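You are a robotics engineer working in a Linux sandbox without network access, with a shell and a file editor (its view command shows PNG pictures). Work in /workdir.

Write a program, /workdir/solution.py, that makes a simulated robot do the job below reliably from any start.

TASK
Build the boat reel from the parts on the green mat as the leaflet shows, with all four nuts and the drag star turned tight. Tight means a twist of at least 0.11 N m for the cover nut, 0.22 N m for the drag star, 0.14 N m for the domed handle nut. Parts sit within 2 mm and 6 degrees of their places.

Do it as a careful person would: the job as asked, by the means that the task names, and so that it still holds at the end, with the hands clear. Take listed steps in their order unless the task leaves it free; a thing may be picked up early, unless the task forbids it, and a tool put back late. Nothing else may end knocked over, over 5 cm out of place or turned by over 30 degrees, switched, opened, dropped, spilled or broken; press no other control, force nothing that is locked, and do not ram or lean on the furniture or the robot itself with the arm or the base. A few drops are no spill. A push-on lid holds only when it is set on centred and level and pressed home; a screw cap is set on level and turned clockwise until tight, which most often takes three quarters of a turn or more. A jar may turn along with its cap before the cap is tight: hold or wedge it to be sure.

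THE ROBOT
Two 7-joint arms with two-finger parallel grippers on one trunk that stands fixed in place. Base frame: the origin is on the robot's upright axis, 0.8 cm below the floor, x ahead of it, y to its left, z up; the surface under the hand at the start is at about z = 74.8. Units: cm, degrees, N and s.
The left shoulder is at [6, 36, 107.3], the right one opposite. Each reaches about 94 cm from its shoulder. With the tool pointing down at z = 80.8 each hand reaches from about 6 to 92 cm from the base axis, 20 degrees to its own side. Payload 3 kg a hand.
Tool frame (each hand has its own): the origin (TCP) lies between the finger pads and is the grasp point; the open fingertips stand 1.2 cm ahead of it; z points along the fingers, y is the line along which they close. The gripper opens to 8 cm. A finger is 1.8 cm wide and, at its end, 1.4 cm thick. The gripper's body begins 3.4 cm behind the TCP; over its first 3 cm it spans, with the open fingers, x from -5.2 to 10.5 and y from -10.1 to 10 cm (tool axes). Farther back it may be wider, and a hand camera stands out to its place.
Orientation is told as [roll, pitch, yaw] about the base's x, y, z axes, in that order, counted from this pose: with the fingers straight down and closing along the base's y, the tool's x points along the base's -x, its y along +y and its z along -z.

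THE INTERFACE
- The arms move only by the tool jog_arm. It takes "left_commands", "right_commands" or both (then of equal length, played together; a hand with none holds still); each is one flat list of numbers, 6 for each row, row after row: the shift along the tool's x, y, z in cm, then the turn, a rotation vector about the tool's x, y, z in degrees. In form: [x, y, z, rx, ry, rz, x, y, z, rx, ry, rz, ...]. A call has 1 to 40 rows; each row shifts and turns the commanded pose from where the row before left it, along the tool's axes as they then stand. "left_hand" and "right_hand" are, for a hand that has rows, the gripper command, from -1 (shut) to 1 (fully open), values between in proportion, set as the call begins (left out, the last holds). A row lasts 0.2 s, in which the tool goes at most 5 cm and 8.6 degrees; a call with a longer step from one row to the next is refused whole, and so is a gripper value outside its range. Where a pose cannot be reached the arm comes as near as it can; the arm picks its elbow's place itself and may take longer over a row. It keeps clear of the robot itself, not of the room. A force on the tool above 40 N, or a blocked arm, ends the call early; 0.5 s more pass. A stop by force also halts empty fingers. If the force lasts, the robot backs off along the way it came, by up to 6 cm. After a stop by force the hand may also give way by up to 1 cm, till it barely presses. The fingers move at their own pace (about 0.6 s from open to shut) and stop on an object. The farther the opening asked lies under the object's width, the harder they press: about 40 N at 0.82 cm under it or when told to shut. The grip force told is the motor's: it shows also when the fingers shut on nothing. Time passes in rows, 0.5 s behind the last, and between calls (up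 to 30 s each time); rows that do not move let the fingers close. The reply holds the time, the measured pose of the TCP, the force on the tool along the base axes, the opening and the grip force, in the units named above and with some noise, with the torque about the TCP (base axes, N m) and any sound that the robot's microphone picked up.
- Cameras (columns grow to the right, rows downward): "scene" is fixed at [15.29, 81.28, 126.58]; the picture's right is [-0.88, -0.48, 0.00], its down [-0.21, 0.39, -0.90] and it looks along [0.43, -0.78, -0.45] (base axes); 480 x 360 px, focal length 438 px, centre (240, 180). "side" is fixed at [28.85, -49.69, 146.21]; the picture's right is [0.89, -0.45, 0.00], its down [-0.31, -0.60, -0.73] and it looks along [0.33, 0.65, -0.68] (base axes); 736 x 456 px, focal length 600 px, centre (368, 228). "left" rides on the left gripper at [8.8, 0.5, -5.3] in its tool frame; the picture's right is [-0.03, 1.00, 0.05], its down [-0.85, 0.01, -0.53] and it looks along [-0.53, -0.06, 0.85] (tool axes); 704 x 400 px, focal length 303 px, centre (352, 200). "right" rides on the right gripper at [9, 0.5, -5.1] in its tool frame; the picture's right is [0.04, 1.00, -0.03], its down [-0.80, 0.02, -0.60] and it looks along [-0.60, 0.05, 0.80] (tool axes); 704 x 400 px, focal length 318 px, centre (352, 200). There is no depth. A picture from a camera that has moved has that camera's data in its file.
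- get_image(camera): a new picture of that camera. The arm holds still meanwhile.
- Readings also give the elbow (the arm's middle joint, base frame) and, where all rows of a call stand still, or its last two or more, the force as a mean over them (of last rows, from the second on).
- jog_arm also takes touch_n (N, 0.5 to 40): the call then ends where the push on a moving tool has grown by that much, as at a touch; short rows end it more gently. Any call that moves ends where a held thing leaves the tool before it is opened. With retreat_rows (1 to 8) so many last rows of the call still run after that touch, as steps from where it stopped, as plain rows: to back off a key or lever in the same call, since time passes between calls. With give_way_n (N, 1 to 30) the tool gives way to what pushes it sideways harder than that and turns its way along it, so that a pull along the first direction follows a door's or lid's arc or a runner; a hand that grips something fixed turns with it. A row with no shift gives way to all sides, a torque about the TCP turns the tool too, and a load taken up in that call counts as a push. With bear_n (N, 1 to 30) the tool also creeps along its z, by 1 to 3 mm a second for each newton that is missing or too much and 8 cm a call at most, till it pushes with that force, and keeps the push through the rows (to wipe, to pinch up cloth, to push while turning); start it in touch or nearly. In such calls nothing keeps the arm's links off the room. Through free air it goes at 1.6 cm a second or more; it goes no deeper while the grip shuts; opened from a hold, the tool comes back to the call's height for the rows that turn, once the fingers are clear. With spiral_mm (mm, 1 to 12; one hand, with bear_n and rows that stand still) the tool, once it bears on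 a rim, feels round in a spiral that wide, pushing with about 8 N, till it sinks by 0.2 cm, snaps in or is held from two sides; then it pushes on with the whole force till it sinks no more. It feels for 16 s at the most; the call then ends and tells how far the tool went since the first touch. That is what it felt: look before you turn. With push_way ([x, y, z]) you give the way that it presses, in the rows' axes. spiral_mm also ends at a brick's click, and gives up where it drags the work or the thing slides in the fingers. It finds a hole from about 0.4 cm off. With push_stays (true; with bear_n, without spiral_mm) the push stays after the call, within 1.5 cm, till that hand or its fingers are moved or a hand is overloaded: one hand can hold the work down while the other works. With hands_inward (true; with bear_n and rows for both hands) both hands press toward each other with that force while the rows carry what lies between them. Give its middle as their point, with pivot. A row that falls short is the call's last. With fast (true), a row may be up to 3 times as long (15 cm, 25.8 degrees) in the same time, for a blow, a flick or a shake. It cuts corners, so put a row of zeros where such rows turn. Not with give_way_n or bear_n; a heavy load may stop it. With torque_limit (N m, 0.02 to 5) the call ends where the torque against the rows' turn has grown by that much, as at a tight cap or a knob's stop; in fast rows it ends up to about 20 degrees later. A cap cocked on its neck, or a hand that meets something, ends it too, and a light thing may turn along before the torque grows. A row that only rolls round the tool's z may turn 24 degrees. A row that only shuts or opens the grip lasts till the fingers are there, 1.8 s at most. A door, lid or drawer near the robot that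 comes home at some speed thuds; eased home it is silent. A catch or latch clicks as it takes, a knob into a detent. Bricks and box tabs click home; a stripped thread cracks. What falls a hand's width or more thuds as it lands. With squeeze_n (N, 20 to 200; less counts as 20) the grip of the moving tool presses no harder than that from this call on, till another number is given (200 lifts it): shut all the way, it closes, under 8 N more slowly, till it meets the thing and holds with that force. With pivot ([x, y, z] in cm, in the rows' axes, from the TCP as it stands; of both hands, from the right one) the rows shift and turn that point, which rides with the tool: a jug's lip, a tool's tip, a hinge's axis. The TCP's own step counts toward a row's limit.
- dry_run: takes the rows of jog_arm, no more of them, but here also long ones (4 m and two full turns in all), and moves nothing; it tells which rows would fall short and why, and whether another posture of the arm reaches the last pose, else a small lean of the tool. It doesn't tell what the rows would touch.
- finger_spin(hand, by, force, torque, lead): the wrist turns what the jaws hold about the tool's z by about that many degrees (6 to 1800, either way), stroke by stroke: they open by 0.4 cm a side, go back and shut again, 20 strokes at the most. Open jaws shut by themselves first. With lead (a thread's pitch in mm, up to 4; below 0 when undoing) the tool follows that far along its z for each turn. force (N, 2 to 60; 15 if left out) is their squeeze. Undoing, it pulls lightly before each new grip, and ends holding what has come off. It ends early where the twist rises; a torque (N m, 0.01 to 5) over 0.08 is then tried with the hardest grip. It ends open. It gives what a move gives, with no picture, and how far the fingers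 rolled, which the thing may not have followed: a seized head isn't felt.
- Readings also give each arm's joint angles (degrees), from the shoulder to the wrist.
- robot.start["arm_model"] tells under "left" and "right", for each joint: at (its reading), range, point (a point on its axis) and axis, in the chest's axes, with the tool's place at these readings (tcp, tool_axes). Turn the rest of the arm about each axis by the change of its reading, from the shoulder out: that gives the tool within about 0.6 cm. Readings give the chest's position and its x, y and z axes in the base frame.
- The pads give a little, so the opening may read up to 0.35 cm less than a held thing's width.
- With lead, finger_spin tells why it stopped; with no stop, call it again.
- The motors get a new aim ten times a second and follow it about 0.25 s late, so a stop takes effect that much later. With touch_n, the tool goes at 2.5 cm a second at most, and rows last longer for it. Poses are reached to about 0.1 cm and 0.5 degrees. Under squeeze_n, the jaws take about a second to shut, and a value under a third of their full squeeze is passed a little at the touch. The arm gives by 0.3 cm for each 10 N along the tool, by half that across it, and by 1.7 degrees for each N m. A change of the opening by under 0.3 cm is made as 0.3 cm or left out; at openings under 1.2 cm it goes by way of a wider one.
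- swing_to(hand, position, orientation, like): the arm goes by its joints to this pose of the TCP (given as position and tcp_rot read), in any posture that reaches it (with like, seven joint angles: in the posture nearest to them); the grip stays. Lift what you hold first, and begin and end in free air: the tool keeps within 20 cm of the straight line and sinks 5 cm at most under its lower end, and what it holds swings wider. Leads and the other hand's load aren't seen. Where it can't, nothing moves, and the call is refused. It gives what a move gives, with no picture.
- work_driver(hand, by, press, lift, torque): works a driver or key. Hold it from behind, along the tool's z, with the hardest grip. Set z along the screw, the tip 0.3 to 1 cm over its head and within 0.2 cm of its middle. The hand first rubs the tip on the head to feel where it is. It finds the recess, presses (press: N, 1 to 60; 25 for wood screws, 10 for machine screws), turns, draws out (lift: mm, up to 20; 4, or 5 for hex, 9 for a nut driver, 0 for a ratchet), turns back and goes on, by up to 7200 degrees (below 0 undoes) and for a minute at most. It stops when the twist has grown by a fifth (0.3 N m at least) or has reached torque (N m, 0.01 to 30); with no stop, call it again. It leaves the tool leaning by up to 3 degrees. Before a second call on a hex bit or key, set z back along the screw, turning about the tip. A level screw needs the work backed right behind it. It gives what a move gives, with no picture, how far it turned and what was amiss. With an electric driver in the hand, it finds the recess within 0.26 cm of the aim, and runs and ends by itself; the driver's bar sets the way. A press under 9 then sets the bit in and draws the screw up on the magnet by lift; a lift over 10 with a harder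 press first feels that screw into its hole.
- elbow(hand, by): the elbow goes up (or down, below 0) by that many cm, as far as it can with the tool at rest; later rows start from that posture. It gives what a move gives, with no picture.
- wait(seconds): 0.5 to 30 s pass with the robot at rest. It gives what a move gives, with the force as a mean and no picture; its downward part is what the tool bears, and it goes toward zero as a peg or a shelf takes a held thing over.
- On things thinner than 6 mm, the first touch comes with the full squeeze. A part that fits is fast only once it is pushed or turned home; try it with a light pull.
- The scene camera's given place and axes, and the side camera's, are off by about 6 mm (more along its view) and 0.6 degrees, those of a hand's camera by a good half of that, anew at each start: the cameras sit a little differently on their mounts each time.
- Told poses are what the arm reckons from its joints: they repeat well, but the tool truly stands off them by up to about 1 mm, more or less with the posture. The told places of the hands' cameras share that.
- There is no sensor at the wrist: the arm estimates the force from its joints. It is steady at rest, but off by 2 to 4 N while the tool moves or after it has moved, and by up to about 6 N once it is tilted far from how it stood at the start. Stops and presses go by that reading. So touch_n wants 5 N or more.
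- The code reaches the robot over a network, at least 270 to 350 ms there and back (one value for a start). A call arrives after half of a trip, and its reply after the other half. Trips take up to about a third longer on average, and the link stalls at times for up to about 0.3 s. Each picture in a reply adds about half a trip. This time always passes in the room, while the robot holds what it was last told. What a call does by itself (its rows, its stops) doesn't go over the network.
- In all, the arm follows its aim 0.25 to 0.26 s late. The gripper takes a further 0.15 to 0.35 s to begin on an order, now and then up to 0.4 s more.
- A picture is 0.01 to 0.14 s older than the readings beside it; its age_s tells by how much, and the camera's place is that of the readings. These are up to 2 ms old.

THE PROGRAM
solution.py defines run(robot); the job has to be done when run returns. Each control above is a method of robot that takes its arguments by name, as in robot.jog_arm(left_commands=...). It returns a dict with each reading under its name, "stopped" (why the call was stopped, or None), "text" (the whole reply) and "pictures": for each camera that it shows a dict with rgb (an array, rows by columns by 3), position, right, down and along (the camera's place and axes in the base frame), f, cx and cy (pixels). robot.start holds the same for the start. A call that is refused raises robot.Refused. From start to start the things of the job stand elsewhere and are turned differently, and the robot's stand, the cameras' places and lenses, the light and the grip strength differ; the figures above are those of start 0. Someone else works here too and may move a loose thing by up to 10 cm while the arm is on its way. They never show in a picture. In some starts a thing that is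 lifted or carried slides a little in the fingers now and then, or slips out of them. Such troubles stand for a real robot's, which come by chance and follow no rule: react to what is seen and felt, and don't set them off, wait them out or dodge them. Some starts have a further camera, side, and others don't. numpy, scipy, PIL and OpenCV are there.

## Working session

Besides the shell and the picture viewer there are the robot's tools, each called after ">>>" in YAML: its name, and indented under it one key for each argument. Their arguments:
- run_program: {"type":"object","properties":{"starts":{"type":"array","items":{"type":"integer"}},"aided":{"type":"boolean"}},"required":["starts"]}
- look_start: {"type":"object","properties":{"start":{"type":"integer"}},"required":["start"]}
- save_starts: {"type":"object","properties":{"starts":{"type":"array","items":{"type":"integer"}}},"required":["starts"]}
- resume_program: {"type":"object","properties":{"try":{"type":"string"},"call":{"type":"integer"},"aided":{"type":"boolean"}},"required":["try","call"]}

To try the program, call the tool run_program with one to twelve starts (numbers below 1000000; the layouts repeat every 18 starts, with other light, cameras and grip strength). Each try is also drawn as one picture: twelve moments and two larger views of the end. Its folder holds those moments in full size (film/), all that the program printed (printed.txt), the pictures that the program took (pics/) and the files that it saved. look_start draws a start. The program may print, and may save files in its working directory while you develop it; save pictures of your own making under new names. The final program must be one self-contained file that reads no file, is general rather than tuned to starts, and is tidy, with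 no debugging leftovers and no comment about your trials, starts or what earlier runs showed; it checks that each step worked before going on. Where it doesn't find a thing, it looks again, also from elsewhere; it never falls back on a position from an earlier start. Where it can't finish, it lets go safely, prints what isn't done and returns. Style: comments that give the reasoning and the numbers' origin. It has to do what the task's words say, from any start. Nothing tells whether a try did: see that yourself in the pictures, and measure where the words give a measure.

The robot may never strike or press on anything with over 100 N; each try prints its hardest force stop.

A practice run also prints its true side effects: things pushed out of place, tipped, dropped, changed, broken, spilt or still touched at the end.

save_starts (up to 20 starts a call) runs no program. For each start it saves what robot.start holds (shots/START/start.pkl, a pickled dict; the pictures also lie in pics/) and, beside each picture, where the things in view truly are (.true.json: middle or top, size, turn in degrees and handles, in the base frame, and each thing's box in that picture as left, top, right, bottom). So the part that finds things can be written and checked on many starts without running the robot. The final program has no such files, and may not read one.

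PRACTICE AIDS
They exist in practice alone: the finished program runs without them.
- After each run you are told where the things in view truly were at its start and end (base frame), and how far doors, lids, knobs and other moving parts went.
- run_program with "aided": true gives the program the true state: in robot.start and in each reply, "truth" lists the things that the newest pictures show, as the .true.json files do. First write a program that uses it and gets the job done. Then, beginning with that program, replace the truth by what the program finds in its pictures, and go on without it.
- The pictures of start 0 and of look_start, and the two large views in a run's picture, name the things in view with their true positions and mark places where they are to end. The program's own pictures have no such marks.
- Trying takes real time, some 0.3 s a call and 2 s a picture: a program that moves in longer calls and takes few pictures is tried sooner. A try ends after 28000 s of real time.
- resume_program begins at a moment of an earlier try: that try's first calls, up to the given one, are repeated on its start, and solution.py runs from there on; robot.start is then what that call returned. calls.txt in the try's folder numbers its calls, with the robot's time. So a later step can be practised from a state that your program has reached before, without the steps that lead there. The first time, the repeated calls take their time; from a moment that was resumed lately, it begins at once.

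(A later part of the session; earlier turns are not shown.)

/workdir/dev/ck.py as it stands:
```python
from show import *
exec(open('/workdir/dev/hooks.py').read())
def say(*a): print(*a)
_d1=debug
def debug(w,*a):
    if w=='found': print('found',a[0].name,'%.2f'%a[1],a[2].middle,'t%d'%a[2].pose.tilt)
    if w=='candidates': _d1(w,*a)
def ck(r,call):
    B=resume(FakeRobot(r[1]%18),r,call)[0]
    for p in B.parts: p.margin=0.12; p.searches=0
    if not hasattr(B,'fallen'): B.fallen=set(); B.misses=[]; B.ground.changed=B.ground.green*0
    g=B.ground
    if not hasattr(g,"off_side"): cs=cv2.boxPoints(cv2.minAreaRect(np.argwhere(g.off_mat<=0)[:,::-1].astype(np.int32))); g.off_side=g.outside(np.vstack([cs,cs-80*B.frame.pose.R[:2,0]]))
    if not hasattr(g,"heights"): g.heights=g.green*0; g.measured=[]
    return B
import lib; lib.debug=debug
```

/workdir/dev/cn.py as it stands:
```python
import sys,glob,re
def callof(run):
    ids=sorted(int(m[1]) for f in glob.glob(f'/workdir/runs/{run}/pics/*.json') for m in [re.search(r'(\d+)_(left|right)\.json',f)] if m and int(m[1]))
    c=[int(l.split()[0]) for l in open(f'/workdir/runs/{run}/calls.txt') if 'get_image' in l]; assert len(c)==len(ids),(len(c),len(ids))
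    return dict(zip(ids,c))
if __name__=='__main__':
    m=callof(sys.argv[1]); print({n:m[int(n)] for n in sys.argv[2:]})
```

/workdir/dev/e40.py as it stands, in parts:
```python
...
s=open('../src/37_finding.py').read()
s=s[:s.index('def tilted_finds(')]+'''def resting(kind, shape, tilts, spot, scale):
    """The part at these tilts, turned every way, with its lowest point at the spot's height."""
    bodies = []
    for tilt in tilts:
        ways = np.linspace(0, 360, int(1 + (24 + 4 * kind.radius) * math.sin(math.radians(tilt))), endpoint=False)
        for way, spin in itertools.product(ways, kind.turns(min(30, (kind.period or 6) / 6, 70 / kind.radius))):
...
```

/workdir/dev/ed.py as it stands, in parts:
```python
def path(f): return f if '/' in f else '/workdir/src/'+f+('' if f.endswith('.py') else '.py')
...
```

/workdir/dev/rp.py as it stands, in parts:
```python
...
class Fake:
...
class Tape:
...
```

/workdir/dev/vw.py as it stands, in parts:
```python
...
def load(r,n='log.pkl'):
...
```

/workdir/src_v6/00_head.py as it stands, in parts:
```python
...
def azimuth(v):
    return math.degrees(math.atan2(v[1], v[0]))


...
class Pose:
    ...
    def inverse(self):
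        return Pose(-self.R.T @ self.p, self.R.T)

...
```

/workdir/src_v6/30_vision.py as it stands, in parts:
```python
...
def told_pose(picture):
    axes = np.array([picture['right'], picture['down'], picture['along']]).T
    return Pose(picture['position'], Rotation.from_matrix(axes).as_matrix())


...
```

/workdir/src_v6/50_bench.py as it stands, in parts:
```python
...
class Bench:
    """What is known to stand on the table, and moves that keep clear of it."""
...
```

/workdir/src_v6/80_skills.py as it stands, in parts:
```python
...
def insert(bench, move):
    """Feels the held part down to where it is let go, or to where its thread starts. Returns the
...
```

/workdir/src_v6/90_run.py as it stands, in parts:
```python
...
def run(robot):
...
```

>>> run_program:
  starts: [202,204,205,206,207,208,209,210,211,212,213,214]

```text
start 202: the program ran to its end; ended at 3002 s after 973 calls; force stops 0; side effects: boat sleeve on the floor; picture: runs/066_start202/film.png
truly, at the start (base frame, cm): red sealed bearing middle [75.6, 18.2, 73.6], turned -35.0 degrees; boat reel spool middle [74.3, 7.8, 76.8], turned -77.0 degrees; gear bridge middle [39.7, 40.1, 76.6], turned 67.0 degrees; pinion gear middle [53.2, 6.9, 73.9], turned -139.0 degrees; dark ratchet wheel middle [77.5, -0.4, 75.2], turned -79.0 degrees; brass drive gear middle [44.8, 25.2, 73.6], turned -78.0 degrees; carbon drag disc middle [70.3, -2.0, 75.1], turned 113.0 degrees; pressure plate middle [44.2, 17.1, 73.6], turned -40.0 degrees; gear cover middle [56.1, 40.5, 74.9], turned 93.0 degrees; white spacer sleeve middle [52.2, 24.9, 73.9], turned 104.0 degrees; twin grip handle middle [47.1, 3.4, 74.6], turned 2.0 degrees; cover nut middle [60.9, 7.4, 73.7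], turned 147.0 degrees; cover nut middle [73.5, 24.9, 73.7], turned -91.0 degrees; cover nut middle [59.4, 29.0, 73.7], turned -78.0 degrees; drag star middle [52.2, 14.2, 73.6], turned -93.0 degrees; domed handle nut middle [55.5, -4.7, 73.8], turned 80.0 degrees
truly, at the end (base frame, cm): red sealed bearing middle [61.4, 20.8, 75.9], turned 5.0 degrees; boat reel spool middle [61.4, 20.8, 79.0], turned 162.0 degrees; gear bridge middle [61.4, 20.9, 83.9], turned -79.0 degrees; pinion gear middle [61.4, 20.8, 81.6], turned -66.0 degrees; dark ratchet wheel middle [58.9, 20.4, 81.0], turned 81.0 degrees; brass drive gear middle [58.9, 20.4, 81.7], turned -115.0 degrees; carbon drag disc middle [59.0, 20.4, 82.3], turned 102.0 degrees; pressure plate middle [59.0, 20.4, 82.8], turned -7.0 degrees; gear cover middle [61.4, 20.9, 82.6], turned -79.0 degrees; white spacer sleeve middle [77.8, 12.9, -0.1], turned -27.0 degrees; twin grip handle middle [47.1, 3.4, 74.6], turned 2.0 degrees; cover nut middle [59.0, 24.1, 83.9], turned -159.0 degrees; cover nut middle [60.4, 16.9, 83.9], turned 80.0 degrees; cover nut middle [65.4, 21.6, 83.9], turned -40.0 degrees; drag star middle [52.2, 14.2, 73.6], turned -93.0 degrees; domed handle nut middle [55.5, -4.7, 73.8], turned 80.0 degrees
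Stopped: it was not found. Not done: spacer sleeve, drag star, handle, handle nut

start 204: the program ran to its end; ended at 2038 s after 693 calls; force stops 0; side effects: none; picture: runs/066_start204/film.png
truly, at the start (base frame, cm): red sealed bearing middle [49.2, -18.8, 74.9], turned 112.0 degrees; boat reel spool middle [76.9, -29.0, 78.1], turned -120.0 degrees; gear bridge middle [60.9, 11.8, 78.0], turned -157.0 degrees; pinion gear middle [63.5, 0.1, 75.1], turned 121.0 degrees; dark ratchet wheel middle [73.5, -37.4, 76.5], turned -114.0 degrees; brass drive gear middle [56.2, -26.0, 74.9], turned 93.0 degrees; carbon drag disc middle [66.8, -33.3, 76.4], turned -134.0 degrees; pressure plate middle [55.6, -27.9, 75.6], turned -66.0 degrees; gear cover middle [86.0, 5.4, 76.2], turned 22.0 degrees; white spacer sleeve middle [47.8, -34.3, 75.2], turned -78.0 degrees; twin grip handle middle [59.8, -11.7, 75.8], turned -32.0 degrees; cover nut middle [68.4, -17.2, 75.0], turned 84.0 degrees; cover nut middle [81.8, -2.9, 75.0], turned -33.0 degrees; cover nut middle [62.4, -8.3, 75.0], turned -36.0 degrees; drag star middle [54.0, -2.4, 74.9], turned 107.0 degrees; domed handle nut middle [52.4, -33.4, 75.1], turned 170.0 degrees
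truly, at the end (base frame, cm): red sealed bearing middle [72.8, -9.4, 77.2], turned 168.0 degrees; boat reel spool middle [72.8, -9.4, 80.4], turned -9.0 degrees; gear bridge middle [72.8, -9.4, 85.4], turned -101.0 degrees; pinion gear middle [72.8, -9.4, 83.1], turned -18.0 degrees; dark ratchet wheel middle [70.3, -8.9, 82.5], turned -110.0 degrees; brass drive gear middle [70.2, -8.9, 83.2], turned -61.0 degrees; pressure plate middle [70.3, -8.9, 84.3], turned 133.0 degrees; gear cover middle [72.8, -9.4, 84.2], turned -101.0 degrees; white spacer sleeve middle [70.2, -8.8, 85.6], turned 63.0 degrees; twin grip handle middle [70.3, -8.9, 89.1], turned -102.0 degrees; cover nut middle [76.9, -10.3, 85.4], turned -107.0 degrees; cover nut middle [71.8, -5.4, 85.4], turned -175.0 degrees; cover nut middle [70.3, -12.8, 85.4], turned 57.0 degrees; drag star middle [70.3, -9.1, 87.0], turned -78.0 degrees; domed handle nut middle [70.3, -8.9, 89.0], turned 5.0 degrees; blue supply spool middle [44.2, -55.1, 75.9], turned -95.0 degrees
The reel is built.

start 205: the program ran to its end; ended at 1833 s after 655 calls; force stops 0; side effects: none; picture: runs/066_start205/film.png
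truly, at the start (base frame, cm): red sealed bearing middle [54.7, 1.4, 73.6], turned -90.0 degrees; boat reel spool middle [67.7, -14.0, 76.8], turned -68.0 degrees; gear bridge middle [50.9, 24.0, 76.7], turned -26.0 degrees; pinion gear middle [47.2, 13.2, 73.9], turned -175.0 degrees; dark ratchet wheel middle [72.3, -21.8, 75.3], turned -55.0 degrees; brass drive gear middle [51.4, 9.9, 73.6], turned 165.0 degrees; carbon drag disc middle [65.0, -24.5, 75.2], turned 103.0 degrees; pressure plate middle [74.8, 10.7, 73.6], turned -147.0 degrees; gear cover middle [70.8, 30.7, 75.0], turned -141.0 degrees; white spacer sleeve middle [75.8, 14.9, 74.0], turned -165.0 degrees; twin grip handle middle [45.9, -21.3, 74.6], turned 102.0 degrees; cover nut middle [46.8, -1.9, 73.7], turned -47.0 degrees; cover nut middle [43.5, -6.0, 73.7], turned 112.0 degrees; cover nut middle [63.2, 16.9, 73.7], turned -119.0 degrees; drag star middle [56.6, 14.0, 73.6], turned -117.0 degrees; domed handle nut middle [78.9, -0.3, 73.9], turned 8.0 degrees
truly, at the end (base frame, cm): red sealed bearing middle [65.3, 2.2, 75.9], turned -60.0 degrees; boat reel spool middle [65.3, 2.2, 79.1], turned 23.0 degrees; gear bridge middle [65.3, 2.2, 84.1], turned -97.0 degrees; pinion gear middle [65.3, 2.2, 81.7], turned 11.0 degrees; dark ratchet wheel middle [62.7, 2.5, 81.2], turned 53.0 degrees; brass drive gear middle [62.7, 2.5, 81.9], turned -150.0 degrees; carbon drag disc middle [62.8, 2.5, 82.4], turned -139.0 degrees; pressure plate middle [62.8, 2.5, 83.0], turned -11.0 degrees; gear cover middle [65.3, 2.2, 82.8], turned -97.0 degrees; white spacer sleeve middle [62.7, 2.5, 84.2], turned -164.0 degrees; twin grip handle middle [62.8, 2.5, 87.7], turned 83.0 degrees; cover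 nut middle [69.4, 1.7, 84.1], turned 110.0 degrees; cover nut middle [63.1, -1.3, 84.1], turned -163.0 degrees; cover nut middle [64.0, 6.1, 84.1], turned 65.0 degrees; drag star middle [62.6, 2.6, 85.6], turned 138.0 degrees; domed handle nut middle [62.7, 2.5, 87.6], turned -127.0 degrees
The reel is built.

start 206: the program ran to its end; ended at 2173 s after 704 calls; force stops 0; side effects: none; picture: runs/066_start206/film.png
truly, at the start (base frame, cm): red sealed bearing middle [48.4, 3.9, 74.0], turned -7.0 degrees; boat reel spool middle [81.7, -11.6, 77.3], turned -76.0 degrees; gear bridge middle [55.4, 33.9, 77.1], turned -67.0 degrees; pinion gear middle [58.8, -16.2, 74.2], turned 133.0 degrees; dark ratchet wheel middle [85.1, -20.1, 75.7], turned 86.0 degrees; brass drive gear middle [51.9, -13.6, 74.0], turned -133.0 degrees; carbon drag disc middle [77.6, -22.0, 75.6], turned -86.0 degrees; pressure plate middle [50.8, 15.4, 74.0], turned 155.0 degrees; gear cover middle [73.0, 25.6, 75.4], turned -129.0 degrees; white spacer sleeve middle [63.6, -8.3, 74.3], turned -74.0 degrees; twin grip handle middle [54.2, -3.6, 75.0], turned -54.0 degrees; cover nut middle [85.5, 2.4, 74.1], turned 131.0 degrees; cover nut middle [59.5, -22.9, 74.1], turned -3.0 degrees; cover nut middle [50.8, 18.0, 74.1], turned 108.0 degrees; drag star middle [84.3, 9.6, 74.0], turned -74.0 degrees; domed handle nut middle [55.7, 3.0, 74.2], turned 93.0 degrees
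truly, at the end (base frame, cm): red sealed bearing middle [70.7, 4.5, 76.4], turned 145.0 degrees; boat reel spool middle [70.7, 4.5, 79.7], turned -138.0 degrees; gear bridge middle [70.7, 4.5, 84.7], turned -85.0 degrees; pinion gear middle [70.7, 4.5, 82.3], turned 140.0 degrees; dark ratchet wheel middle [68.1, 4.3, 81.7], turned -89.0 degrees; brass drive gear middle [68.1, 4.3, 82.4], turned -48.0 degrees; carbon drag disc middle [68.2, 4.3, 83.0], turned 32.0 degrees; pressure plate middle [68.1, 4.2, 83.5], turned 72.0 degrees; gear cover middle [70.7, 4.5, 83.4], turned -84.0 degrees; white spacer sleeve middle [68.1, 4.2, 84.8], turned -96.0 degrees; twin grip handle middle [68.1, 4.3, 88.4], turned -85.0 degrees; cover nut middle [69.3, 0.5, 84.7], turned -23.0 degrees; cover nut middle [74.9, 4.9, 84.7], turned -1.0 degrees; cover nut middle [68.6, 8.1, 84.7], turned 49.0 degrees; drag star middle [67.9, 4.1, 86.2], turned -148.0 degrees; domed handle nut middle [68.1, 4.2, 88.2], turned 29.0 degrees
The reel is built.

start 207: the program ran to its end; ended at 3709 s after 1093 calls; force stops 0; side effects: boat nut2 on the floor; picture: runs/066_start207/film.png
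truly, at the start (base frame, cm): red sealed bearing middle [53.7, -19.4, 73.6], turned -145.0 degrees; boat reel spool middle [67.7, -29.2, 76.7], turned -95.0 degrees; gear bridge middle [50.0, 17.7, 76.6], turned -178.0 degrees; pinion gear middle [50.7, -8.6, 73.8], turned -89.0 degrees; dark ratchet wheel middle [68.2, -37.8, 75.2], turned -109.0 degrees; brass drive gear middle [46.8, 8.7, 73.6], turned -12.0 degrees; carbon drag disc middle [60.9, -37.2, 75.1], turned 90.0 degrees; pressure plate middle [56.9, -6.7, 74.0], turned 153.0 degrees; gear cover middle [73.8, 5.5, 74.9], turned -104.0 degrees; white spacer sleeve middle [72.1, -11.6, 73.9], turned 173.0 degrees; twin grip handle middle [77.0, -15.2, 74.5], turned -75.0 degrees; cover nut middle [45.7, -23.9, 73.7], turned 177.0 degrees; cover nut middle [42.0, -10.2, 73.7], turned 112.0 degrees; cover nut middle [40.9, -13.3, 73.7], turned -52.0 degrees; drag star middle [47.8, -37.6, 73.6], turned 143.0 degrees; domed handle nut middle [45.8, -19.0, 73.8], turned 26.0 degrees
truly, at the end (base frame, cm): red sealed bearing middle [62.1, -12.4, 75.8], turned -125.0 degrees; boat reel spool middle [62.1, -12.4, 78.9], turned 9.0 degrees; gear bridge middle [62.1, -12.4, 83.8], turned -98.0 degrees; pinion gear middle [62.1, -12.4, 81.5], turned -70.0 degrees; dark ratchet wheel middle [59.6, -12.0, 80.9], turned -74.0 degrees; brass drive gear middle [59.7, -12.0, 81.6], turned 2.0 degrees; carbon drag disc middle [59.7, -12.0, 82.2], turned 129.0 degrees; pressure plate middle [59.6, -12.0, 82.7], turned 79.0 degrees; gear cover middle [62.1, -12.3, 82.5], turned -98.0 degrees; white spacer sleeve middle [72.1, -11.6, 73.9], turned 173.0 degrees; twin grip handle middle [59.1, 4.5, 74.5], turned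 100.0 degrees; cover nut middle [66.1, -13.0, 83.7], turned -139.0 degrees; cover nut middle [61.0, -8.5, 83.7], turned 3.0 degrees; cover nut middle [12.2, -93.6, -0.3], turned -107.0 degrees; drag star middle [47.8, -37.6, 73.6], turned 143.0 degrees; domed handle nut middle [45.8, -19.0, 73.8], turned 26.0 degrees
Stopped: it was not found. Not done: cover nut, spacer sleeve, drag star, handle, handle nut

start 208: the program ran to its end; ended at 2163 s after 751 calls; force stops 0; side effects: none; picture: runs/066_start208/film.png
truly, at the start (base frame, cm): red sealed bearing middle [62.7, 22.9, 73.8], turned -54.0 degrees; boat reel spool middle [68.1, -8.9, 77.1], turned -91.0 degrees; gear bridge middle [47.5, 37.3, 76.9], turned 102.0 degrees; pinion gear middle [42.2, 24.0, 74.0], turned -126.0 degrees; dark ratchet wheel middle [69.4, -18.0, 75.5], turned -91.0 degrees; brass drive gear middle [62.4, -0.1, 73.8], turned -101.0 degrees; carbon drag disc middle [61.5, -17.8, 75.4], turned -91.0 degrees; pressure plate middle [41.4, -16.4, 73.7], turned 83.0 degrees; gear cover middle [65.5, 37.1, 75.2], turned 55.0 degrees; white spacer sleeve middle [72.3, 11.1, 74.1], turned 136.0 degrees; twin grip handle middle [55.3, 19.7, 74.8], turned 81.0 degrees; cover nut middle [40.2, -1.1, 73.9], turned -94.0 degrees; cover nut middle [46.5, -9.5, 73.9], turned 142.0 degrees; cover nut middle [52.5, 6.3, 73.9], turned 2.0 degrees; drag star middle [49.2, -1.5, 73.8], turned 75.0 degrees; domed handle nut middle [77.0, -10.4, 74.0], turned -99.0 degrees
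truly, at the end (base frame, cm): red sealed bearing middle [60.5, 8.1, 76.1], turned 0.0 degrees; boat reel spool middle [60.5, 8.1, 79.4], turned 145.0 degrees; gear bridge middle [60.5, 8.1, 84.5], turned -93.0 degrees; pinion gear middle [60.5, 8.1, 82.1], turned 103.0 degrees; dark ratchet wheel middle [57.9, 8.2, 81.6], turned -128.0 degrees; brass drive gear middle [57.9, 8.2, 82.3], turned 112.0 degrees; carbon drag disc middle [57.9, 8.2, 82.8], turned 45.0 degrees; pressure plate middle [57.9, 8.2, 83.4], turned 125.0 degrees; gear cover middle [60.5, 8.1, 83.2], turned -93.0 degrees; white spacer sleeve middle [57.8, 8.2, 84.7], turned 95.0 degrees; twin grip handle middle [57.9, 8.2, 88.3], turned 87.0 degrees; cover nut middle [58.5, 4.4, 84.5], turned -47.0 degrees; cover nut middle [58.9, 12.0, 84.5], turned -105.0 degrees; cover nut middle [64.7, 7.9, 84.5], turned 126.0 degrees; drag star middle [57.7, 8.4, 86.1], turned 133.0 degrees; domed handle nut middle [57.9, 8.2, 88.1], turned -137.0 degrees
The reel is built.

start 209: the program ran to its end; ended at 1899 s after 655 calls; force stops 0; side effects: none; picture: runs/066_start209/film.png
truly, at the start (base frame, cm): red sealed bearing middle [74.9, 31.1, 75.1], turned 148.0 degrees; boat reel spool middle [76.0, 14.0, 78.3], turned -72.0 degrees; gear bridge middle [46.6, 42.8, 78.1], turned 42.0 degrees; pinion gear middle [62.4, 12.7, 75.4], turned 78.0 degrees; dark ratchet wheel middle [79.9, 6.3, 76.7], turned -72.0 degrees; brass drive gear middle [65.9, 38.5, 75.1], turned 63.0 degrees; carbon drag disc middle [72.8, 3.9, 76.6], turned -72.0 degrees; pressure plate middle [54.4, 2.7, 75.1], turned -178.0 degrees; gear cover middle [66.7, 54.8, 76.4], turned -111.0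 degrees; white spacer sleeve middle [46.0, 19.7, 75.5], turned -161.0 degrees; twin grip handle middle [52.1, 21.8, 76.1], turned -99.0 degrees; cover nut middle [58.3, 40.8, 75.2], turned 48.0 degrees; cover nut middle [54.8, -4.9, 75.2], turned -139.0 degrees; cover nut middle [47.2, 14.0, 75.2], turned -112.0 degrees; drag star middle [63.6, 3.3, 75.1], turned -173.0 degrees; domed handle nut middle [52.8, 30.2, 75.4], turned -136.0 degrees
truly, at the end (base frame, cm): red sealed bearing middle [64.9, 24.4, 77.4], turned -142.0 degrees; boat reel spool middle [64.9, 24.4, 80.5], turned -179.0 degrees; gear bridge middle [64.9, 24.4, 85.3], turned -76.0 degrees; pinion gear middle [64.9, 24.4, 83.0], turned 0.0 degrees; brass drive gear middle [62.6, 23.8, 83.1], turned 45.0 degrees; carbon drag disc middle [62.6, 23.8, 83.7], turned -32.0 degrees; pressure plate middle [62.6, 23.8, 84.2], turned -131.0 degrees; gear cover middle [64.9, 24.4, 84.1], turned -76.0 degrees; white spacer sleeve middle [62.5, 23.8, 85.4], turned -155.0 degrees; twin grip handle middle [62.5, 23.8, 88.8], turned -77.0 degrees; cover nut middle [62.4, 27.5, 85.3], turned 90.0 degrees; cover nut middle [64.2, 20.5, 85.3], turned -76.0 degrees; cover nut middle [68.8, 25.4, 85.3], turned 98.0 degrees; drag star middle [62.4, 24.0, 86.7], turned 131.0 degrees; domed handle nut middle [62.5, 23.8, 88.7], turned 154.0 degrees; red spool shim middle [52.0, 62.9, 74.9], turned -76.0 degrees
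The reel is built.

start 210: the program ran to its end; ended at 2950 s after 1032 calls; force stops 0; side effects: surf click was pushed out of place; picture: runs/066_start210/film.png
truly, at the start (base frame, cm): red sealed bearing middle [76.8, 29.2, 74.5], turned -81.0 degrees; boat reel spool middle [79.1, 15.0, 77.4], turned -150.0 degrees; gear bridge middle [49.8, 31.7, 77.4], turned -26.0 degrees; pinion gear middle [55.0, -10.0, 74.7], turned -99.0 degrees; dark ratchet wheel middle [77.5, -7.5, 76.1], turned -79.0 degrees; brass drive gear middle [43.7, 19.7, 74.5], turned 34.0 degrees; carbon drag disc middle [70.2, -8.9, 76.0], turned -79.0 degrees; pressure plate middle [51.7, -5.7, 74.4], turned 157.0 degrees; gear cover middle [63.9, 38.5, 75.8], turned 168.0 degrees; white spacer sleeve middle [84.6, 3.7, 74.8], turned -12.0 degrees; twin grip handle middle [49.7, 10.5, 75.4], turned 96.0 degrees; cover nut middle [56.3, 2.4, 74.6], turned 66.0 degrees; cover nut middle [52.7, 21.1, 74.6], turned 150.0 degrees; cover nut middle [83.5, -16.7, 74.6], turned -150.0 degrees; drag star middle [57.5, 9.2, 74.5], turned -37.0 degrees; domed handle nut middle [61.2, -2.4, 74.7], turned 96.0 degrees
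truly, at the end (base frame, cm): red sealed bearing middle [65.3, 15.0, 76.7], turned -31.0 degrees; boat reel spool middle [65.3, 15.0, 79.8], turned 79.0 degrees; gear bridge middle [65.3, 15.0, 84.6], turned -78.0 degrees; pinion gear middle [65.3, 15.0, 82.3], turned -58.0 degrees; dark ratchet wheel middle [62.9, 14.5, 81.8], turned 101.0 degrees; brass drive gear middle [62.9, 14.5, 82.5], turned -26.0 degrees; carbon drag disc middle [62.9, 14.5, 83.0], turned 41.0 degrees; pressure plate middle [62.9, 14.5, 83.5], turned -63.0 degrees; gear cover middle [65.2, 15.0, 83.4], turned -78.0 degrees; white spacer sleeve middle [56.3, -1.9, 74.8], turned 102.0 degrees; twin grip handle middle [49.7, 10.5, 75.4], turned 96.0 degrees; cover nut middle [62.8, 18.2, 84.6], turned 73.0 degrees; cover nut middle [69.2, 15.8, 84.6], turned 118.0 degrees; cover nut middle [83.5, -16.7, 74.6], turned -150.0 degrees; drag star middle [57.5, 9.2, 74.5], turned -37.0 degrees; domed handle nut middle [61.2, -2.4, 74.7], turned 96.0 degrees
Stopped: its thread does not take. Not done: cover nut, spacer sleeve, drag star, handle, handle nut

start 211: the program ran to its end; ended at 2038 s after 715 calls; force stops 0; side effects: none; picture: runs/066_start211/film.png
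truly, at the start (base frame, cm): red sealed bearing middle [48.8, 17.7, 75.5], turned 93.0 degrees; boat reel spool middle [84.3, 0.2, 78.8], turned -73.0 degrees; gear bridge middle [56.7, 26.4, 78.6], turned 101.0 degrees; pinion gear middle [64.0, 0.7, 75.7], turned -83.0 degrees; dark ratchet wheel middle [88.3, -8.0, 77.1], turned -73.0 degrees; brass drive gear middle [54.6, 1.9, 75.5], turned 135.0 degrees; carbon drag disc middle [80.8, -10.4, 77.0], turned -73.0 degrees; pressure plate middle [91.7, -17.0, 75.4], turned 27.0 degrees; gear cover middle [71.0, 34.4, 76.8], turned -39.0 degrees; white spacer sleeve middle [68.8, 1.5, 75.8], turned 19.0 degrees; twin grip handle middle [79.1, 22.7, 76.5], turned 168.0 degrees; cover nut middle [68.1, -21.1, 75.6], turned 100.0 degrees; cover nut middle [60.4, 14.1, 75.6], turned 147.0 degrees; cover nut middle [69.3, -1.9, 75.6], turned -51.0 degrees; drag star middle [61.7, 7.5, 75.5], turned 134.0 degrees; domed handle nut middle [64.1, -16.1, 75.7], turned -3.0 degrees
truly, at the end (base frame, cm): red sealed bearing middle [74.3, 11.9, 77.8], turned -114.0 degrees; boat reel spool middle [74.3, 11.9, 81.1], turned 4.0 degrees; gear bridge middle [74.3, 11.9, 86.2], turned -76.0 degrees; pinion gear middle [74.3, 11.9, 83.8], turned -32.0 degrees; dark ratchet wheel middle [71.8, 11.3, 83.2], turned -111.0 degrees; brass drive gear middle [71.8, 11.3, 83.9], turned -8.0 degrees; carbon drag disc middle [71.8, 11.3, 84.5], turned -71.0 degrees; pressure plate middle [71.7, 11.3, 85.0], turned 139.0 degrees; gear cover middle [74.2, 11.9, 84.9], turned -76.0 degrees; white spacer sleeve middle [71.7, 11.3, 86.3], turned -33.0 degrees; twin grip handle middle [71.8, 11.3, 89.9], turned 105.0 degrees; cover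 nut middle [73.5, 7.7, 86.2], turned 14.0 degrees; cover nut middle [71.6, 15.2, 86.2], turned 32.0 degrees; cover nut middle [78.4, 13.0, 86.2], turned -14.0 degrees; drag star middle [71.5, 11.2, 87.7], turned -161.0 degrees; domed handle nut middle [71.7, 11.3, 89.8], turned 87.0 degrees
The reel is built.

start 212: the program ran to its end; ended at 2050 s after 677 calls; force stops 1, the hardest at 40 N; side effects: none; picture: runs/066_start212/film.png
truly, at the start (base frame, cm): red sealed bearing middle [67.5, 11.3, 75.0], turned 107.0 degrees; boat reel spool middle [67.6, -4.7, 78.2], turned -60.0 degrees; gear bridge middle [39.9, 31.7, 78.1], turned 146.0 degrees; pinion gear middle [72.3, 12.0, 75.3], turned 21.0 degrees; dark ratchet wheel middle [73.1, -11.7, 76.6], turned -60.0 degrees; brass drive gear middle [52.8, 15.6, 75.0], turned 145.0 degrees; carbon drag disc middle [66.4, -15.5, 76.6], turned -60.0 degrees; pressure plate middle [74.9, 6.7, 75.0], turned -61.0 degrees; gear cover middle [62.2, 25.2, 76.4], turned 89.0 degrees; white spacer sleeve middle [62.6, 14.7, 75.3], turned -53.0 degrees; twin grip handle middle [47.1, 5.0, 76.0], turned 41.0 degrees; cover nut middle [44.6, -22.2, 75.1], turned -73.0 degrees; cover nut middle [45.0, -3.8, 75.1], turned 12.0 degrees; cover nut middle [50.8, -1.1, 75.1], turned -23.0 degrees; drag star middle [48.5, -10.6, 75.0], turned -136.0 degrees; domed handle nut middle [40.6, -12.7, 75.2], turned -127.0 degrees
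truly, at the end (base frame, cm): boat reel spool middle [59.5, 5.5, 80.6], turned 70.0 degrees; gear bridge middle [59.5, 5.5, 85.5], turned -82.0 degrees; pinion gear middle [59.5, 5.5, 83.2], turned 80.0 degrees; dark ratchet wheel middle [56.9, 5.1, 82.6], turned -27.0 degrees; brass drive gear middle [56.9, 5.2, 83.3], turned 166.0 degrees; carbon drag disc middle [57.0, 5.1, 83.9], turned 40.0 degrees; pressure plate middle [57.0, 5.1, 84.4], turned 169.0 degrees; gear cover middle [59.5, 5.5, 84.3], turned -82.0 degrees; white spacer sleeve middle [56.9, 5.1, 85.6], turned 169.0 degrees; twin grip handle middle [56.9, 5.1, 89.2], turned -82.0 degrees; cover nut middle [58.2, 1.6, 85.5], turned 97.0 degrees; cover nut middle [63.6, 6.1, 85.5], turned 138.0 degrees; cover nut middle [57.2, 9.0, 85.5], turned -7.0 degrees; drag star middle [57.0, 4.9, 87.0], turned -85.0 degrees; domed handle nut middle [56.9, 5.1, 89.0], turned 22.0 degrees; scrap tray middle [48.4, 60.2, 75.6], turned -82.0 degrees
The reel is built.

start 213: the program ran to its end; ended at 2145 s after 717 calls; force stops 0; side effects: none; picture: runs/066_start213/film.png
truly, at the start (base frame, cm): red sealed bearing middle [61.8, -15.6, 75.2], turned 66.0 degrees; boat reel spool middle [85.6, -17.5, 78.4], turned -81.0 degrees; gear bridge middle [53.2, 20.3, 78.2], turned -177.0 degrees; pinion gear middle [65.6, 22.6, 75.5], turned -93.0 degrees; dark ratchet wheel middle [88.2, -26.0, 76.8], turned 104.0 degrees; brass drive gear middle [69.2, -0.3, 75.2], turned -93.0 degrees; carbon drag disc middle [80.8, -27.0, 76.7], turned 118.0 degrees; pressure plate middle [67.0, -14.4, 75.2], turned -92.0 degrees; gear cover middle [76.0, 26.1, 76.5], turned -4.0 degrees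; white spacer sleeve middle [73.1, 12.8, 75.6], turned 163.0 degrees; twin grip handle middle [62.8, -3.1, 76.2], turned 70.0 degrees; cover nut middle [55.1, -3.0, 75.3], turned 153.0 degrees; cover nut middle [70.1, -19.6, 75.3], turned 105.0 degrees; cover nut middle [59.8, -21.3, 75.3], turned -93.0 degrees; drag star middle [64.0, 13.0, 75.2], turned -111.0 degrees; domed handle nut middle [70.5, -6.7, 75.4], turned -101.0 degrees
truly, at the end (base frame, cm): red sealed bearing middle [77.8, -2.0, 77.5], turned 108.0 degrees; boat reel spool middle [77.8, -2.0, 80.6], turned -134.0 degrees; gear bridge middle [77.8, -2.0, 85.5], turned -76.0 degrees; pinion gear middle [77.8, -2.0, 83.2], turned 39.0 degrees; dark ratchet wheel middle [75.4, -2.6, 82.7], turned 93.0 degrees; brass drive gear middle [75.4, -2.6, 83.3], turned 155.0 degrees; carbon drag disc middle [75.4, -2.6, 83.9], turned -130.0 degrees; pressure plate middle [75.4, -2.6, 84.4], turned -156.0 degrees; gear cover middle [77.8, -2.0, 84.3], turned -76.0 degrees; white spacer sleeve middle [75.4, -2.6, 85.6], turned 80.0 degrees; twin grip handle middle [75.3, -2.6, 89.1], turned 104.0 degrees; cover nut middle [77.0, -6.0, 85.5], turned -98.0 degrees; cover nut middle [81.7, -1.0, 85.5], turned 163.0 degrees; cover nut middle [75.2, 1.1, 85.5], turned 1.0 degrees; drag star middle [75.6, -2.6, 87.0], turned 7.0 degrees; domed handle nut middle [75.4, -2.6, 88.9], turned -18.0 degrees
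The reel is built.

start 214: the program ran to its end; ended at 1880 s after 632 calls; force stops 0; side effects: none; picture: runs/066_start214/film.png
truly, at the start (base frame, cm): red sealed bearing middle [52.3, -5.1, 75.3], turned 72.0 degrees; boat reel spool middle [61.1, -15.6, 78.5], turned -98.0 degrees; gear bridge middle [52.5, 25.8, 78.3], turned 89.0 degrees; pinion gear middle [45.8, 6.3, 75.6], turned -21.0 degrees; dark ratchet wheel middle [61.1, -24.4, 76.9], turned -77.0 degrees; brass drive gear middle [54.5, 12.7, 75.3], turned -20.0 degrees; carbon drag disc middle [53.7, -23.3, 76.8], turned -90.0 degrees; pressure plate middle [77.3, 0.6, 75.3], turned -13.0 degrees; gear cover middle [76.0, 25.9, 76.6], turned -21.0 degrees; white spacer sleeve middle [44.0, -23.1, 75.6], turned -2.0 degrees; twin grip handle middle [44.4, -10.7, 76.3], turned -136.0 degrees; cover nut middle [58.0, -5.7, 75.4], turned 17.0 degrees; cover nut middle [68.4, 20.5, 75.4], turned -165.0 degrees; cover nut middle [41.6, -17.7, 75.4], turned -38.0 degrees; drag star middle [51.2, 5.3, 75.3], turned 93.0 degrees; domed handle nut middle [51.0, -1.7, 75.5], turned 58.0 degrees
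truly, at the end (base frame, cm): red sealed bearing middle [65.4, 2.8, 77.6], turned 40.0 degrees; boat reel spool middle [65.5, 2.8, 80.7], turned -145.0 degrees; gear bridge middle [65.5, 2.8, 85.6], turned -100.0 degrees; pinion gear middle [65.5, 2.8, 83.3], turned -58.0 degrees; dark ratchet wheel middle [63.0, 3.2, 82.7], turned 41.0 degrees; brass drive gear middle [63.0, 3.2, 83.4], turned 8.0 degrees; carbon drag disc middle [63.1, 3.2, 84.0], turned 28.0 degrees; pressure plate middle [63.1, 3.2, 84.5], turned -31.0 degrees; gear cover middle [65.5, 2.9, 84.3], turned -100.0 degrees; white spacer sleeve middle [63.0, 3.2, 85.7], turned 126.0 degrees; twin grip handle middle [63.0, 3.2, 89.1], turned -100.0 degrees; cover nut middle [69.4, 2.1, 85.6], turned 23.0 degrees; cover nut middle [64.3, 6.7, 85.6], turned 119.0 degrees; cover nut middle [63.1, -0.5, 85.6], turned 7.0 degrees; drag star middle [63.1, 3.4, 87.0], turned 69.0 degrees; domed handle nut middle [63.0, 3.2, 89.0], turned -43.0 degrees
The reel is built.
```

>>> save_starts:
  starts: [202,207,210]

```text
shots/202: start.pkl, pics/000_scene.true.json, pics/000_right.true.json, pics/000_left.true.json, pics/000_side.true.json
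shots/207: start.pkl, pics/000_scene.true.json, pics/000_right.true.json, pics/000_left.true.json, pics/000_side.true.json
shots/210: start.pkl, pics/000_scene.true.json, pics/000_right.true.json, pics/000_left.true.json, pics/000_side.true.json
```

```bash
cd /workdir/dev; cp -r ../src ../src_066; (python3 rp.py 066_start210 > /tmp/rp210.txt 2>&1 &); cat > /tmp/t.py <<'E'
import sys; sys.path.insert(0,'/workdir/dev')
from rp import *
from cn import callof
def tp(run,lo,hi):
    B=Bench(Fake(int(run.split('start')[1]))); T=Tape(run); o=[]; m=callof(run)
    for n,a in T.ids:
        if lo<=m[n]<=hi:
            c=json.load(open(f'/workdir/runs/{run}/pics/{n:03d}_{a}.json')); t=told_pose(c)*[x for x in B.arms if x.name==a][0].camera.told_mount.inverse()
            o.append('%d%s[%d] (%.1f %.1f %.1f) y%d t%d'%(n,a[0],m[n],*t.p,azimuth(-t.R[:,0]),180-t.tilt))
    print(run,'; '.join(o))
if __name__=='__main__':
  tp('066_start202',530,640); tp('066_start207',490,640); tp('066_start210',440,760)
E
python3 /tmp/t.py
```

```text
066_start202 586l[532] (52.0 29.0 87.3) y31 t32; 588l[534] (42.1 17.7 87.5) y-27 t31; 590l[536] (52.6 11.5 87.4) y-27 t32; 592l[538] (42.1 20.8 81.1) y-149 t21; 594l[540] (42.1 16.4 80.0) y-28 t32; 598l[543] (45.5 7.7 80.1) y-119 t31; 601l[546] (44.1 18.6 84.1) y9 t6; 603l[548] (44.5 18.8 77.4) y9 t6; 605l[550] (44.5 18.8 74.9) y10 t5; 607l[552] (44.5 18.8 74.9) y10 t5; 614l[559] (55.3 28.3 87.2) y31 t31; 616l[561] (45.4 17.2 87.2) y-26 t31; 618l[563] (55.9 11.0 87.2) y-27 t31; 620l[565] (69.5 28.1 89.8) y-7 t31; 622l[567] (48.8 18.0 89.8) y-152 t32; 624l[569] (59.4 10.8 89.7) y-156 t32; 626l[571] (66.9 19.5 90.2) y-146 t32; 628l[573] (64.0 39.8 90.3) y-127 t31; 631l[575] (59.4 42.9 90.3) y6 t31; 633l[577] (46.6 40.2 90.2) y5 t31; 635l[579] (50.7 15.9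 90.3) y-24 t31; 638l[582] (70.6 -0.9 90.3) y-161 t31; 642r[586] (54.2 -1.2 89.6) y36 t31; 644r[588] (58.0 0.1 89.6) y165 t32; 647l[591] (75.1 49.1 94.8) y-119 t22; 649l[593] (68.0 45.4 87.8) y-122 t31; 651l[595] (73.2 43.2 90.9) y-173 t22; 655r[598] (49.2 -1.1 80.1) y168 t22; 657r[600] (41.6 -3.1 80.1) y124 t22; 659r[602] (48.9 -8.7 89.6) y112 t9; 662l[605] (55.2 28.3 87.2) y31 t31; 664l[607] (45.5 17.2 87.2) y-25 t31; 667l[610] (55.9 11.0 87.2) y-27 t31; 669l[612] (69.5 28.2 89.8) y-7 t31; 671l[614] (48.9 18.0 89.8) y-152 t32; 673l[616] (59.4 10.8 89.8) y-156 t31; 675l[618] (67.0 19.5 90.3) y-146 t31; 677l[620] (64.0 39.9 90.3) y-127 t32; 679l[622] (59.4 42.9 90.2) y6 t31; 681l[624] (46.6 40.2 90.2) y5 t31; 683l[626] (50.7 15.9 90.2) y-24 t32; 687l[629] (70.6 -0.9 90.2) y-161 t32; 690r[632] (54.3 -1.2 89.6) y35 t31; 692r[634] (58.0 0.0 89.6) y166 t32; 695l[637] (74.6 47.9 96.4) y-120 t10; 697l[639] (68.3 45.5 87.8) y-122 t31
066_start207 540l[490] (60.8 -8.6 94.1) y-155 t0; 543r[493] (69.3 -7.2 89.1) y-17 t32; 545r[495] (55.5 -17.0 89.1) y-64 t32; 548r[497] (69.7 -19.5 89.1) y14 t32; 551r[500] (68.3 -11.1 89.7) y153 t31; 553r[502] (51.0 -8.2 89.8) y32 t32; 555r[504] (48.0 -32.1 89.8) y5 t32; 557r[506] (60.8 -34.4 89.7) y2 t32; 559r[508] (66.1 -31.8 89.7) y135 t31; 563l[512] (71.1 6.1 90.8) y-156 t31; 566l[514] (58.1 8.1 90.8) y-159 t31; 568l[516] (53.3 9.5 90.9) y-28 t32; 572r[520] (58.8 -25.7 82.0) y138 t9; 575r[523] (54.7 -32.8 79.6) y87 t31; 577r[525] (64.1 -35.6 86.0) y82 t9; 580r[528] (69.0 -28.4 79.5) y138 t31; 582r[530] (62.5 -33.5 79.6) y87 t31; 584r[532] (64.8 -37.2 88.0) y127 t9; 587r[534] (57.2 1.1 79.6) y166 t31; 589r[536] (46.7 -4.9 79.6) y167 t31; 591r[538] (53.1 -15.5 84.1) y-157 t9; 593r[540] (73.9 -34.0 91.9) y-179 t9; 595r[542] (69.8 -35.0 86.5) y131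 t21; 597r[544] (76.8 -40.3 94.4) y127 t21; 599r[546] (60.8 -2.8 89.1) y162 t31; 601r[548] (50.1 -10.1 89.2) y160 t31; 603r[550] (69.8 -19.6 89.1) y15 t32; 605r[552] (68.3 -11.0 89.8) y153 t31; 607r[554] (51.0 -8.2 89.9) y32 t32; 610r[556] (48.0 -32.2 89.8) y5 t32; 612r[558] (60.8 -34.4 89.7) y2 t32; 614r[560] (66.1 -31.8 89.7) y135 t31; 617l[563] (71.0 6.1 90.8) y-156 t32; 619l[565] (58.1 8.1 90.8) y-159 t31; 621l[567] (53.3 9.6 90.8) y-29 t32; 624r[570] (70.1 1.2 79.6) y116 t31; 626r[572] (61.4 -3.9 79.6) y115 t31; 628r[574] (69.7 -7.4 86.0) y107 t9; 631r[576] (73.9 -33.9 92.0) y-179 t9; 633r[578] (69.8 -35.0 86.5) y130 t21; 635r[580] (76.7 -40.2 94.5) y127 t21; 637r[582] (58.7 -26.0 82.0) y138 t9; 639r[584] (54.6 -33.1 79.6) y87 t31; 641r[586] (64.1 -36.0 86.0) y81 t10; 643r[588] (75.5 -1.7 84.5) y157 t21; 646l[591] (75.5 6.4 85.6) y-154 t22; 648l[593] (67.0 1.1 82.7) y-161 t31; 652r[597] (69.4 -7.2 89.0) y-17 t32; 654r[599] (55.5 -17.0 89.1) y-64 t32; 656r[601] (69.8 -19.6 89.1) y14 t31; 659r[603] (68.3 -11.1 89.8) y152 t31; 661r[605] (50.9 -8.2 89.8) y32 t32; 663r[607] (48.0 -32.2 89.8) y5 t32; 665r[609] (60.8 -34.4 89.7) y2 t32; 667r[611] (66.1 -31.7 89.7) y135 t31; 670l[614] (71.1 6.2 90.8) y-156 t32; 672l[616] (58.1 8.1 90.8) y-159 t31; 674l[618] (53.3 9.5 90.8) y-29 t31; 676l[620] (68.3 3.1 81.5) y-27 t22; 681r[625] (48.2 1.1 79.7) y171 t31; 683r[627] (65.5 -2.2 79.6) y72 t32; 687r[630] (74.0 -33.9 92.0) y-179 t9; 689r[632] (69.8 -35.0 86.5) y131 t21; 691r[634] (76.7 -40.2 94.5) y127 t21; 693r[636] (58.7 -26.0 82.0) y138 t9; 695r[638] (54.6 -33.2 79.6) y87 t31; 697r[640] (64.0 -36.0 86.0) y82 t9
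066_start210 494l[445] (64.4 11.2 91.2) y0 t0; 496l[447] (64.4 11.2 87.8) y0 t0; 504l[455] (60.3 -8.0 81.4) y-79 t0; 512l[462] (60.3 -8.0 84.5) y-59 t0; 514l[464] (60.2 -7.8 78.0) y-59 t0; 516l[466] (60.3 -8.0 75.2) y-60 t0; 518l[468] (60.3 -7.9 75.2) y-60 t0; 521l[471] (64.4 11.2 91.2) y0 t0; 523l[473] (64.3 11.2 87.7) y0 t0; 530l[480] (64.4 11.2 91.2) y0 t0; 533l[482] (64.4 11.2 87.7) y0 t0; 540l[489] (64.4 11.2 91.1) y0 t0; 542l[491] (64.4 11.2 87.7) y0 t0; 549l[498] (64.4 11.2 91.2) y0 t0; 551l[500] (64.4 11.2 87.7) y-1 t0; 559l[507] (60.3 -8.0 81.5) y-79 t0; 566l[514] (60.2 -8.0 84.4) y-60 t0; 568l[516] (60.1 -7.7 77.9) y-59 t0; 570l[518] (60.4 -8.0 75.3) y-59 t0; 572l[520] (60.4 -8.0 75.3) y-59 t0; 575l[523] (64.4 11.2 91.2) y0 t0; 577l[525] (64.4 11.2 87.8) y0 t0; 585l[532] (64.4 11.2 91.2) y0 t0; 587l[534] (64.4 11.2 87.8) y0 t0; 594l[541] (64.4 11.2 91.2) y0 t0; 596l[543] (64.4 11.2 87.7) y0 t0; 603l[550] (64.4 11.2 91.2) y0 t0; 605l[552] (64.3 11.2 87.8) y0 t0; 612l[559] (60.2 -8.0 81.4) y-79 t0; 620l[566] (60.3 -8.0 84.5) y-59 t0; 622l[568] (60.1 -7.8 78.0) y-59 t0; 624l[570] (60.3 -8.0 75.2) y-59 t0; 626l[572] (60.3 -8.0 75.2) y-59 t0; 629l[575] (64.4 11.1 91.2) y0 t0; 631l[577] (64.3 11.1 87.7) y0 t0; 638l[584] (64.4 11.1 91.1) y0 t0; 640l[586] (64.4 11.1 87.7) y0 t0; 648l[593] (64.4 11.1 91.1) y0 t0; 650l[595] (64.4 11.0 87.8) y0 t0; 657l[602] (64.4 11.1 91.1) y0 t0; 659l[604] (64.3 11.1 87.7) y0 t0; 666l[611] (60.2 -8.0 81.4) y-79 t0; 673l[618] (60.3 -8.0 84.4) y-59 t0; 676l[620] (60.0 -7.8 78.0) y-59 t0; 678l[622] (60.2 -8.1 75.3) y-59 t0; 680l[624] (60.2 -8.1 75.2) y-59 t0; 683l[627] (64.4 11.2 91.1) y0 t0; 685l[629] (64.5 11.2 87.7) y0 t0; 692l[636] (64.4 11.2 91.2) y0 t0; 694l[638] (64.5 11.2 87.7) y0 t0; 701l[645] (64.4 11.2 91.1) y0 t0; 703l[647] (64.4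 11.2 87.8) y0 t0; 710l[654] (64.4 11.3 91.1) y0 t0; 712l[656] (64.4 11.1 87.8) y0 t0; 720l[663] (60.3 -8.0 81.4) y-79 t0; 727l[670] (60.3 -8.0 84.4) y-59 t0; 729l[672] (60.1 -7.8 78.0) y-59 t0; 731l[674] (60.2 -7.9 75.3) y-59 t0; 733l[676] (60.2 -7.9 75.2) y-59 t0; 736l[679] (64.3 11.2 91.1) y0 t0; 738l[681] (64.3 11.2 87.7) y0 t0; 745l[688] (64.3 11.2 91.1) y0 t0; 747l[690] (64.4 11.2 87.7) y0 t0; 755l[697] (64.3 11.2 91.1) y0 t0; 757l[699] (64.4 11.2 87.7) y0 t0; 764l[706] (64.3 11.2 91.1) y0 t0; 766l[708] (64.4 11.2 87.7) y0 t0; 773l[715] (60.3 -7.9 81.4) y-79 t0; 780l[722] (60.3 -8.0 84.4) y-59 t0; 782l[724] (60.0 -7.7 78.0) y-59 t0; 785l[726] (60.1 -7.9 75.2) y-59 t0; 787l[728] (60.1 -7.9 75.2) y-59 t0; 790l[731] (64.3 11.2 91.1) y0 t0; 792l[733] (64.4 11.2 87.7) y0 t0; 799l[740] (64.4 11.2 91.1) y0 t0; 801l[742] (64.3 11.2 87.8) y0 t0; 808l[749] (64.3 11.2 91.2) y0 t0; 810l[751] (64.4 11.2 87.7) y0 t0; 817l[758] (64.4 11.2 91.1) y0 t0; 819l[760] (64.4 11.2 87.7) y0 t0
```

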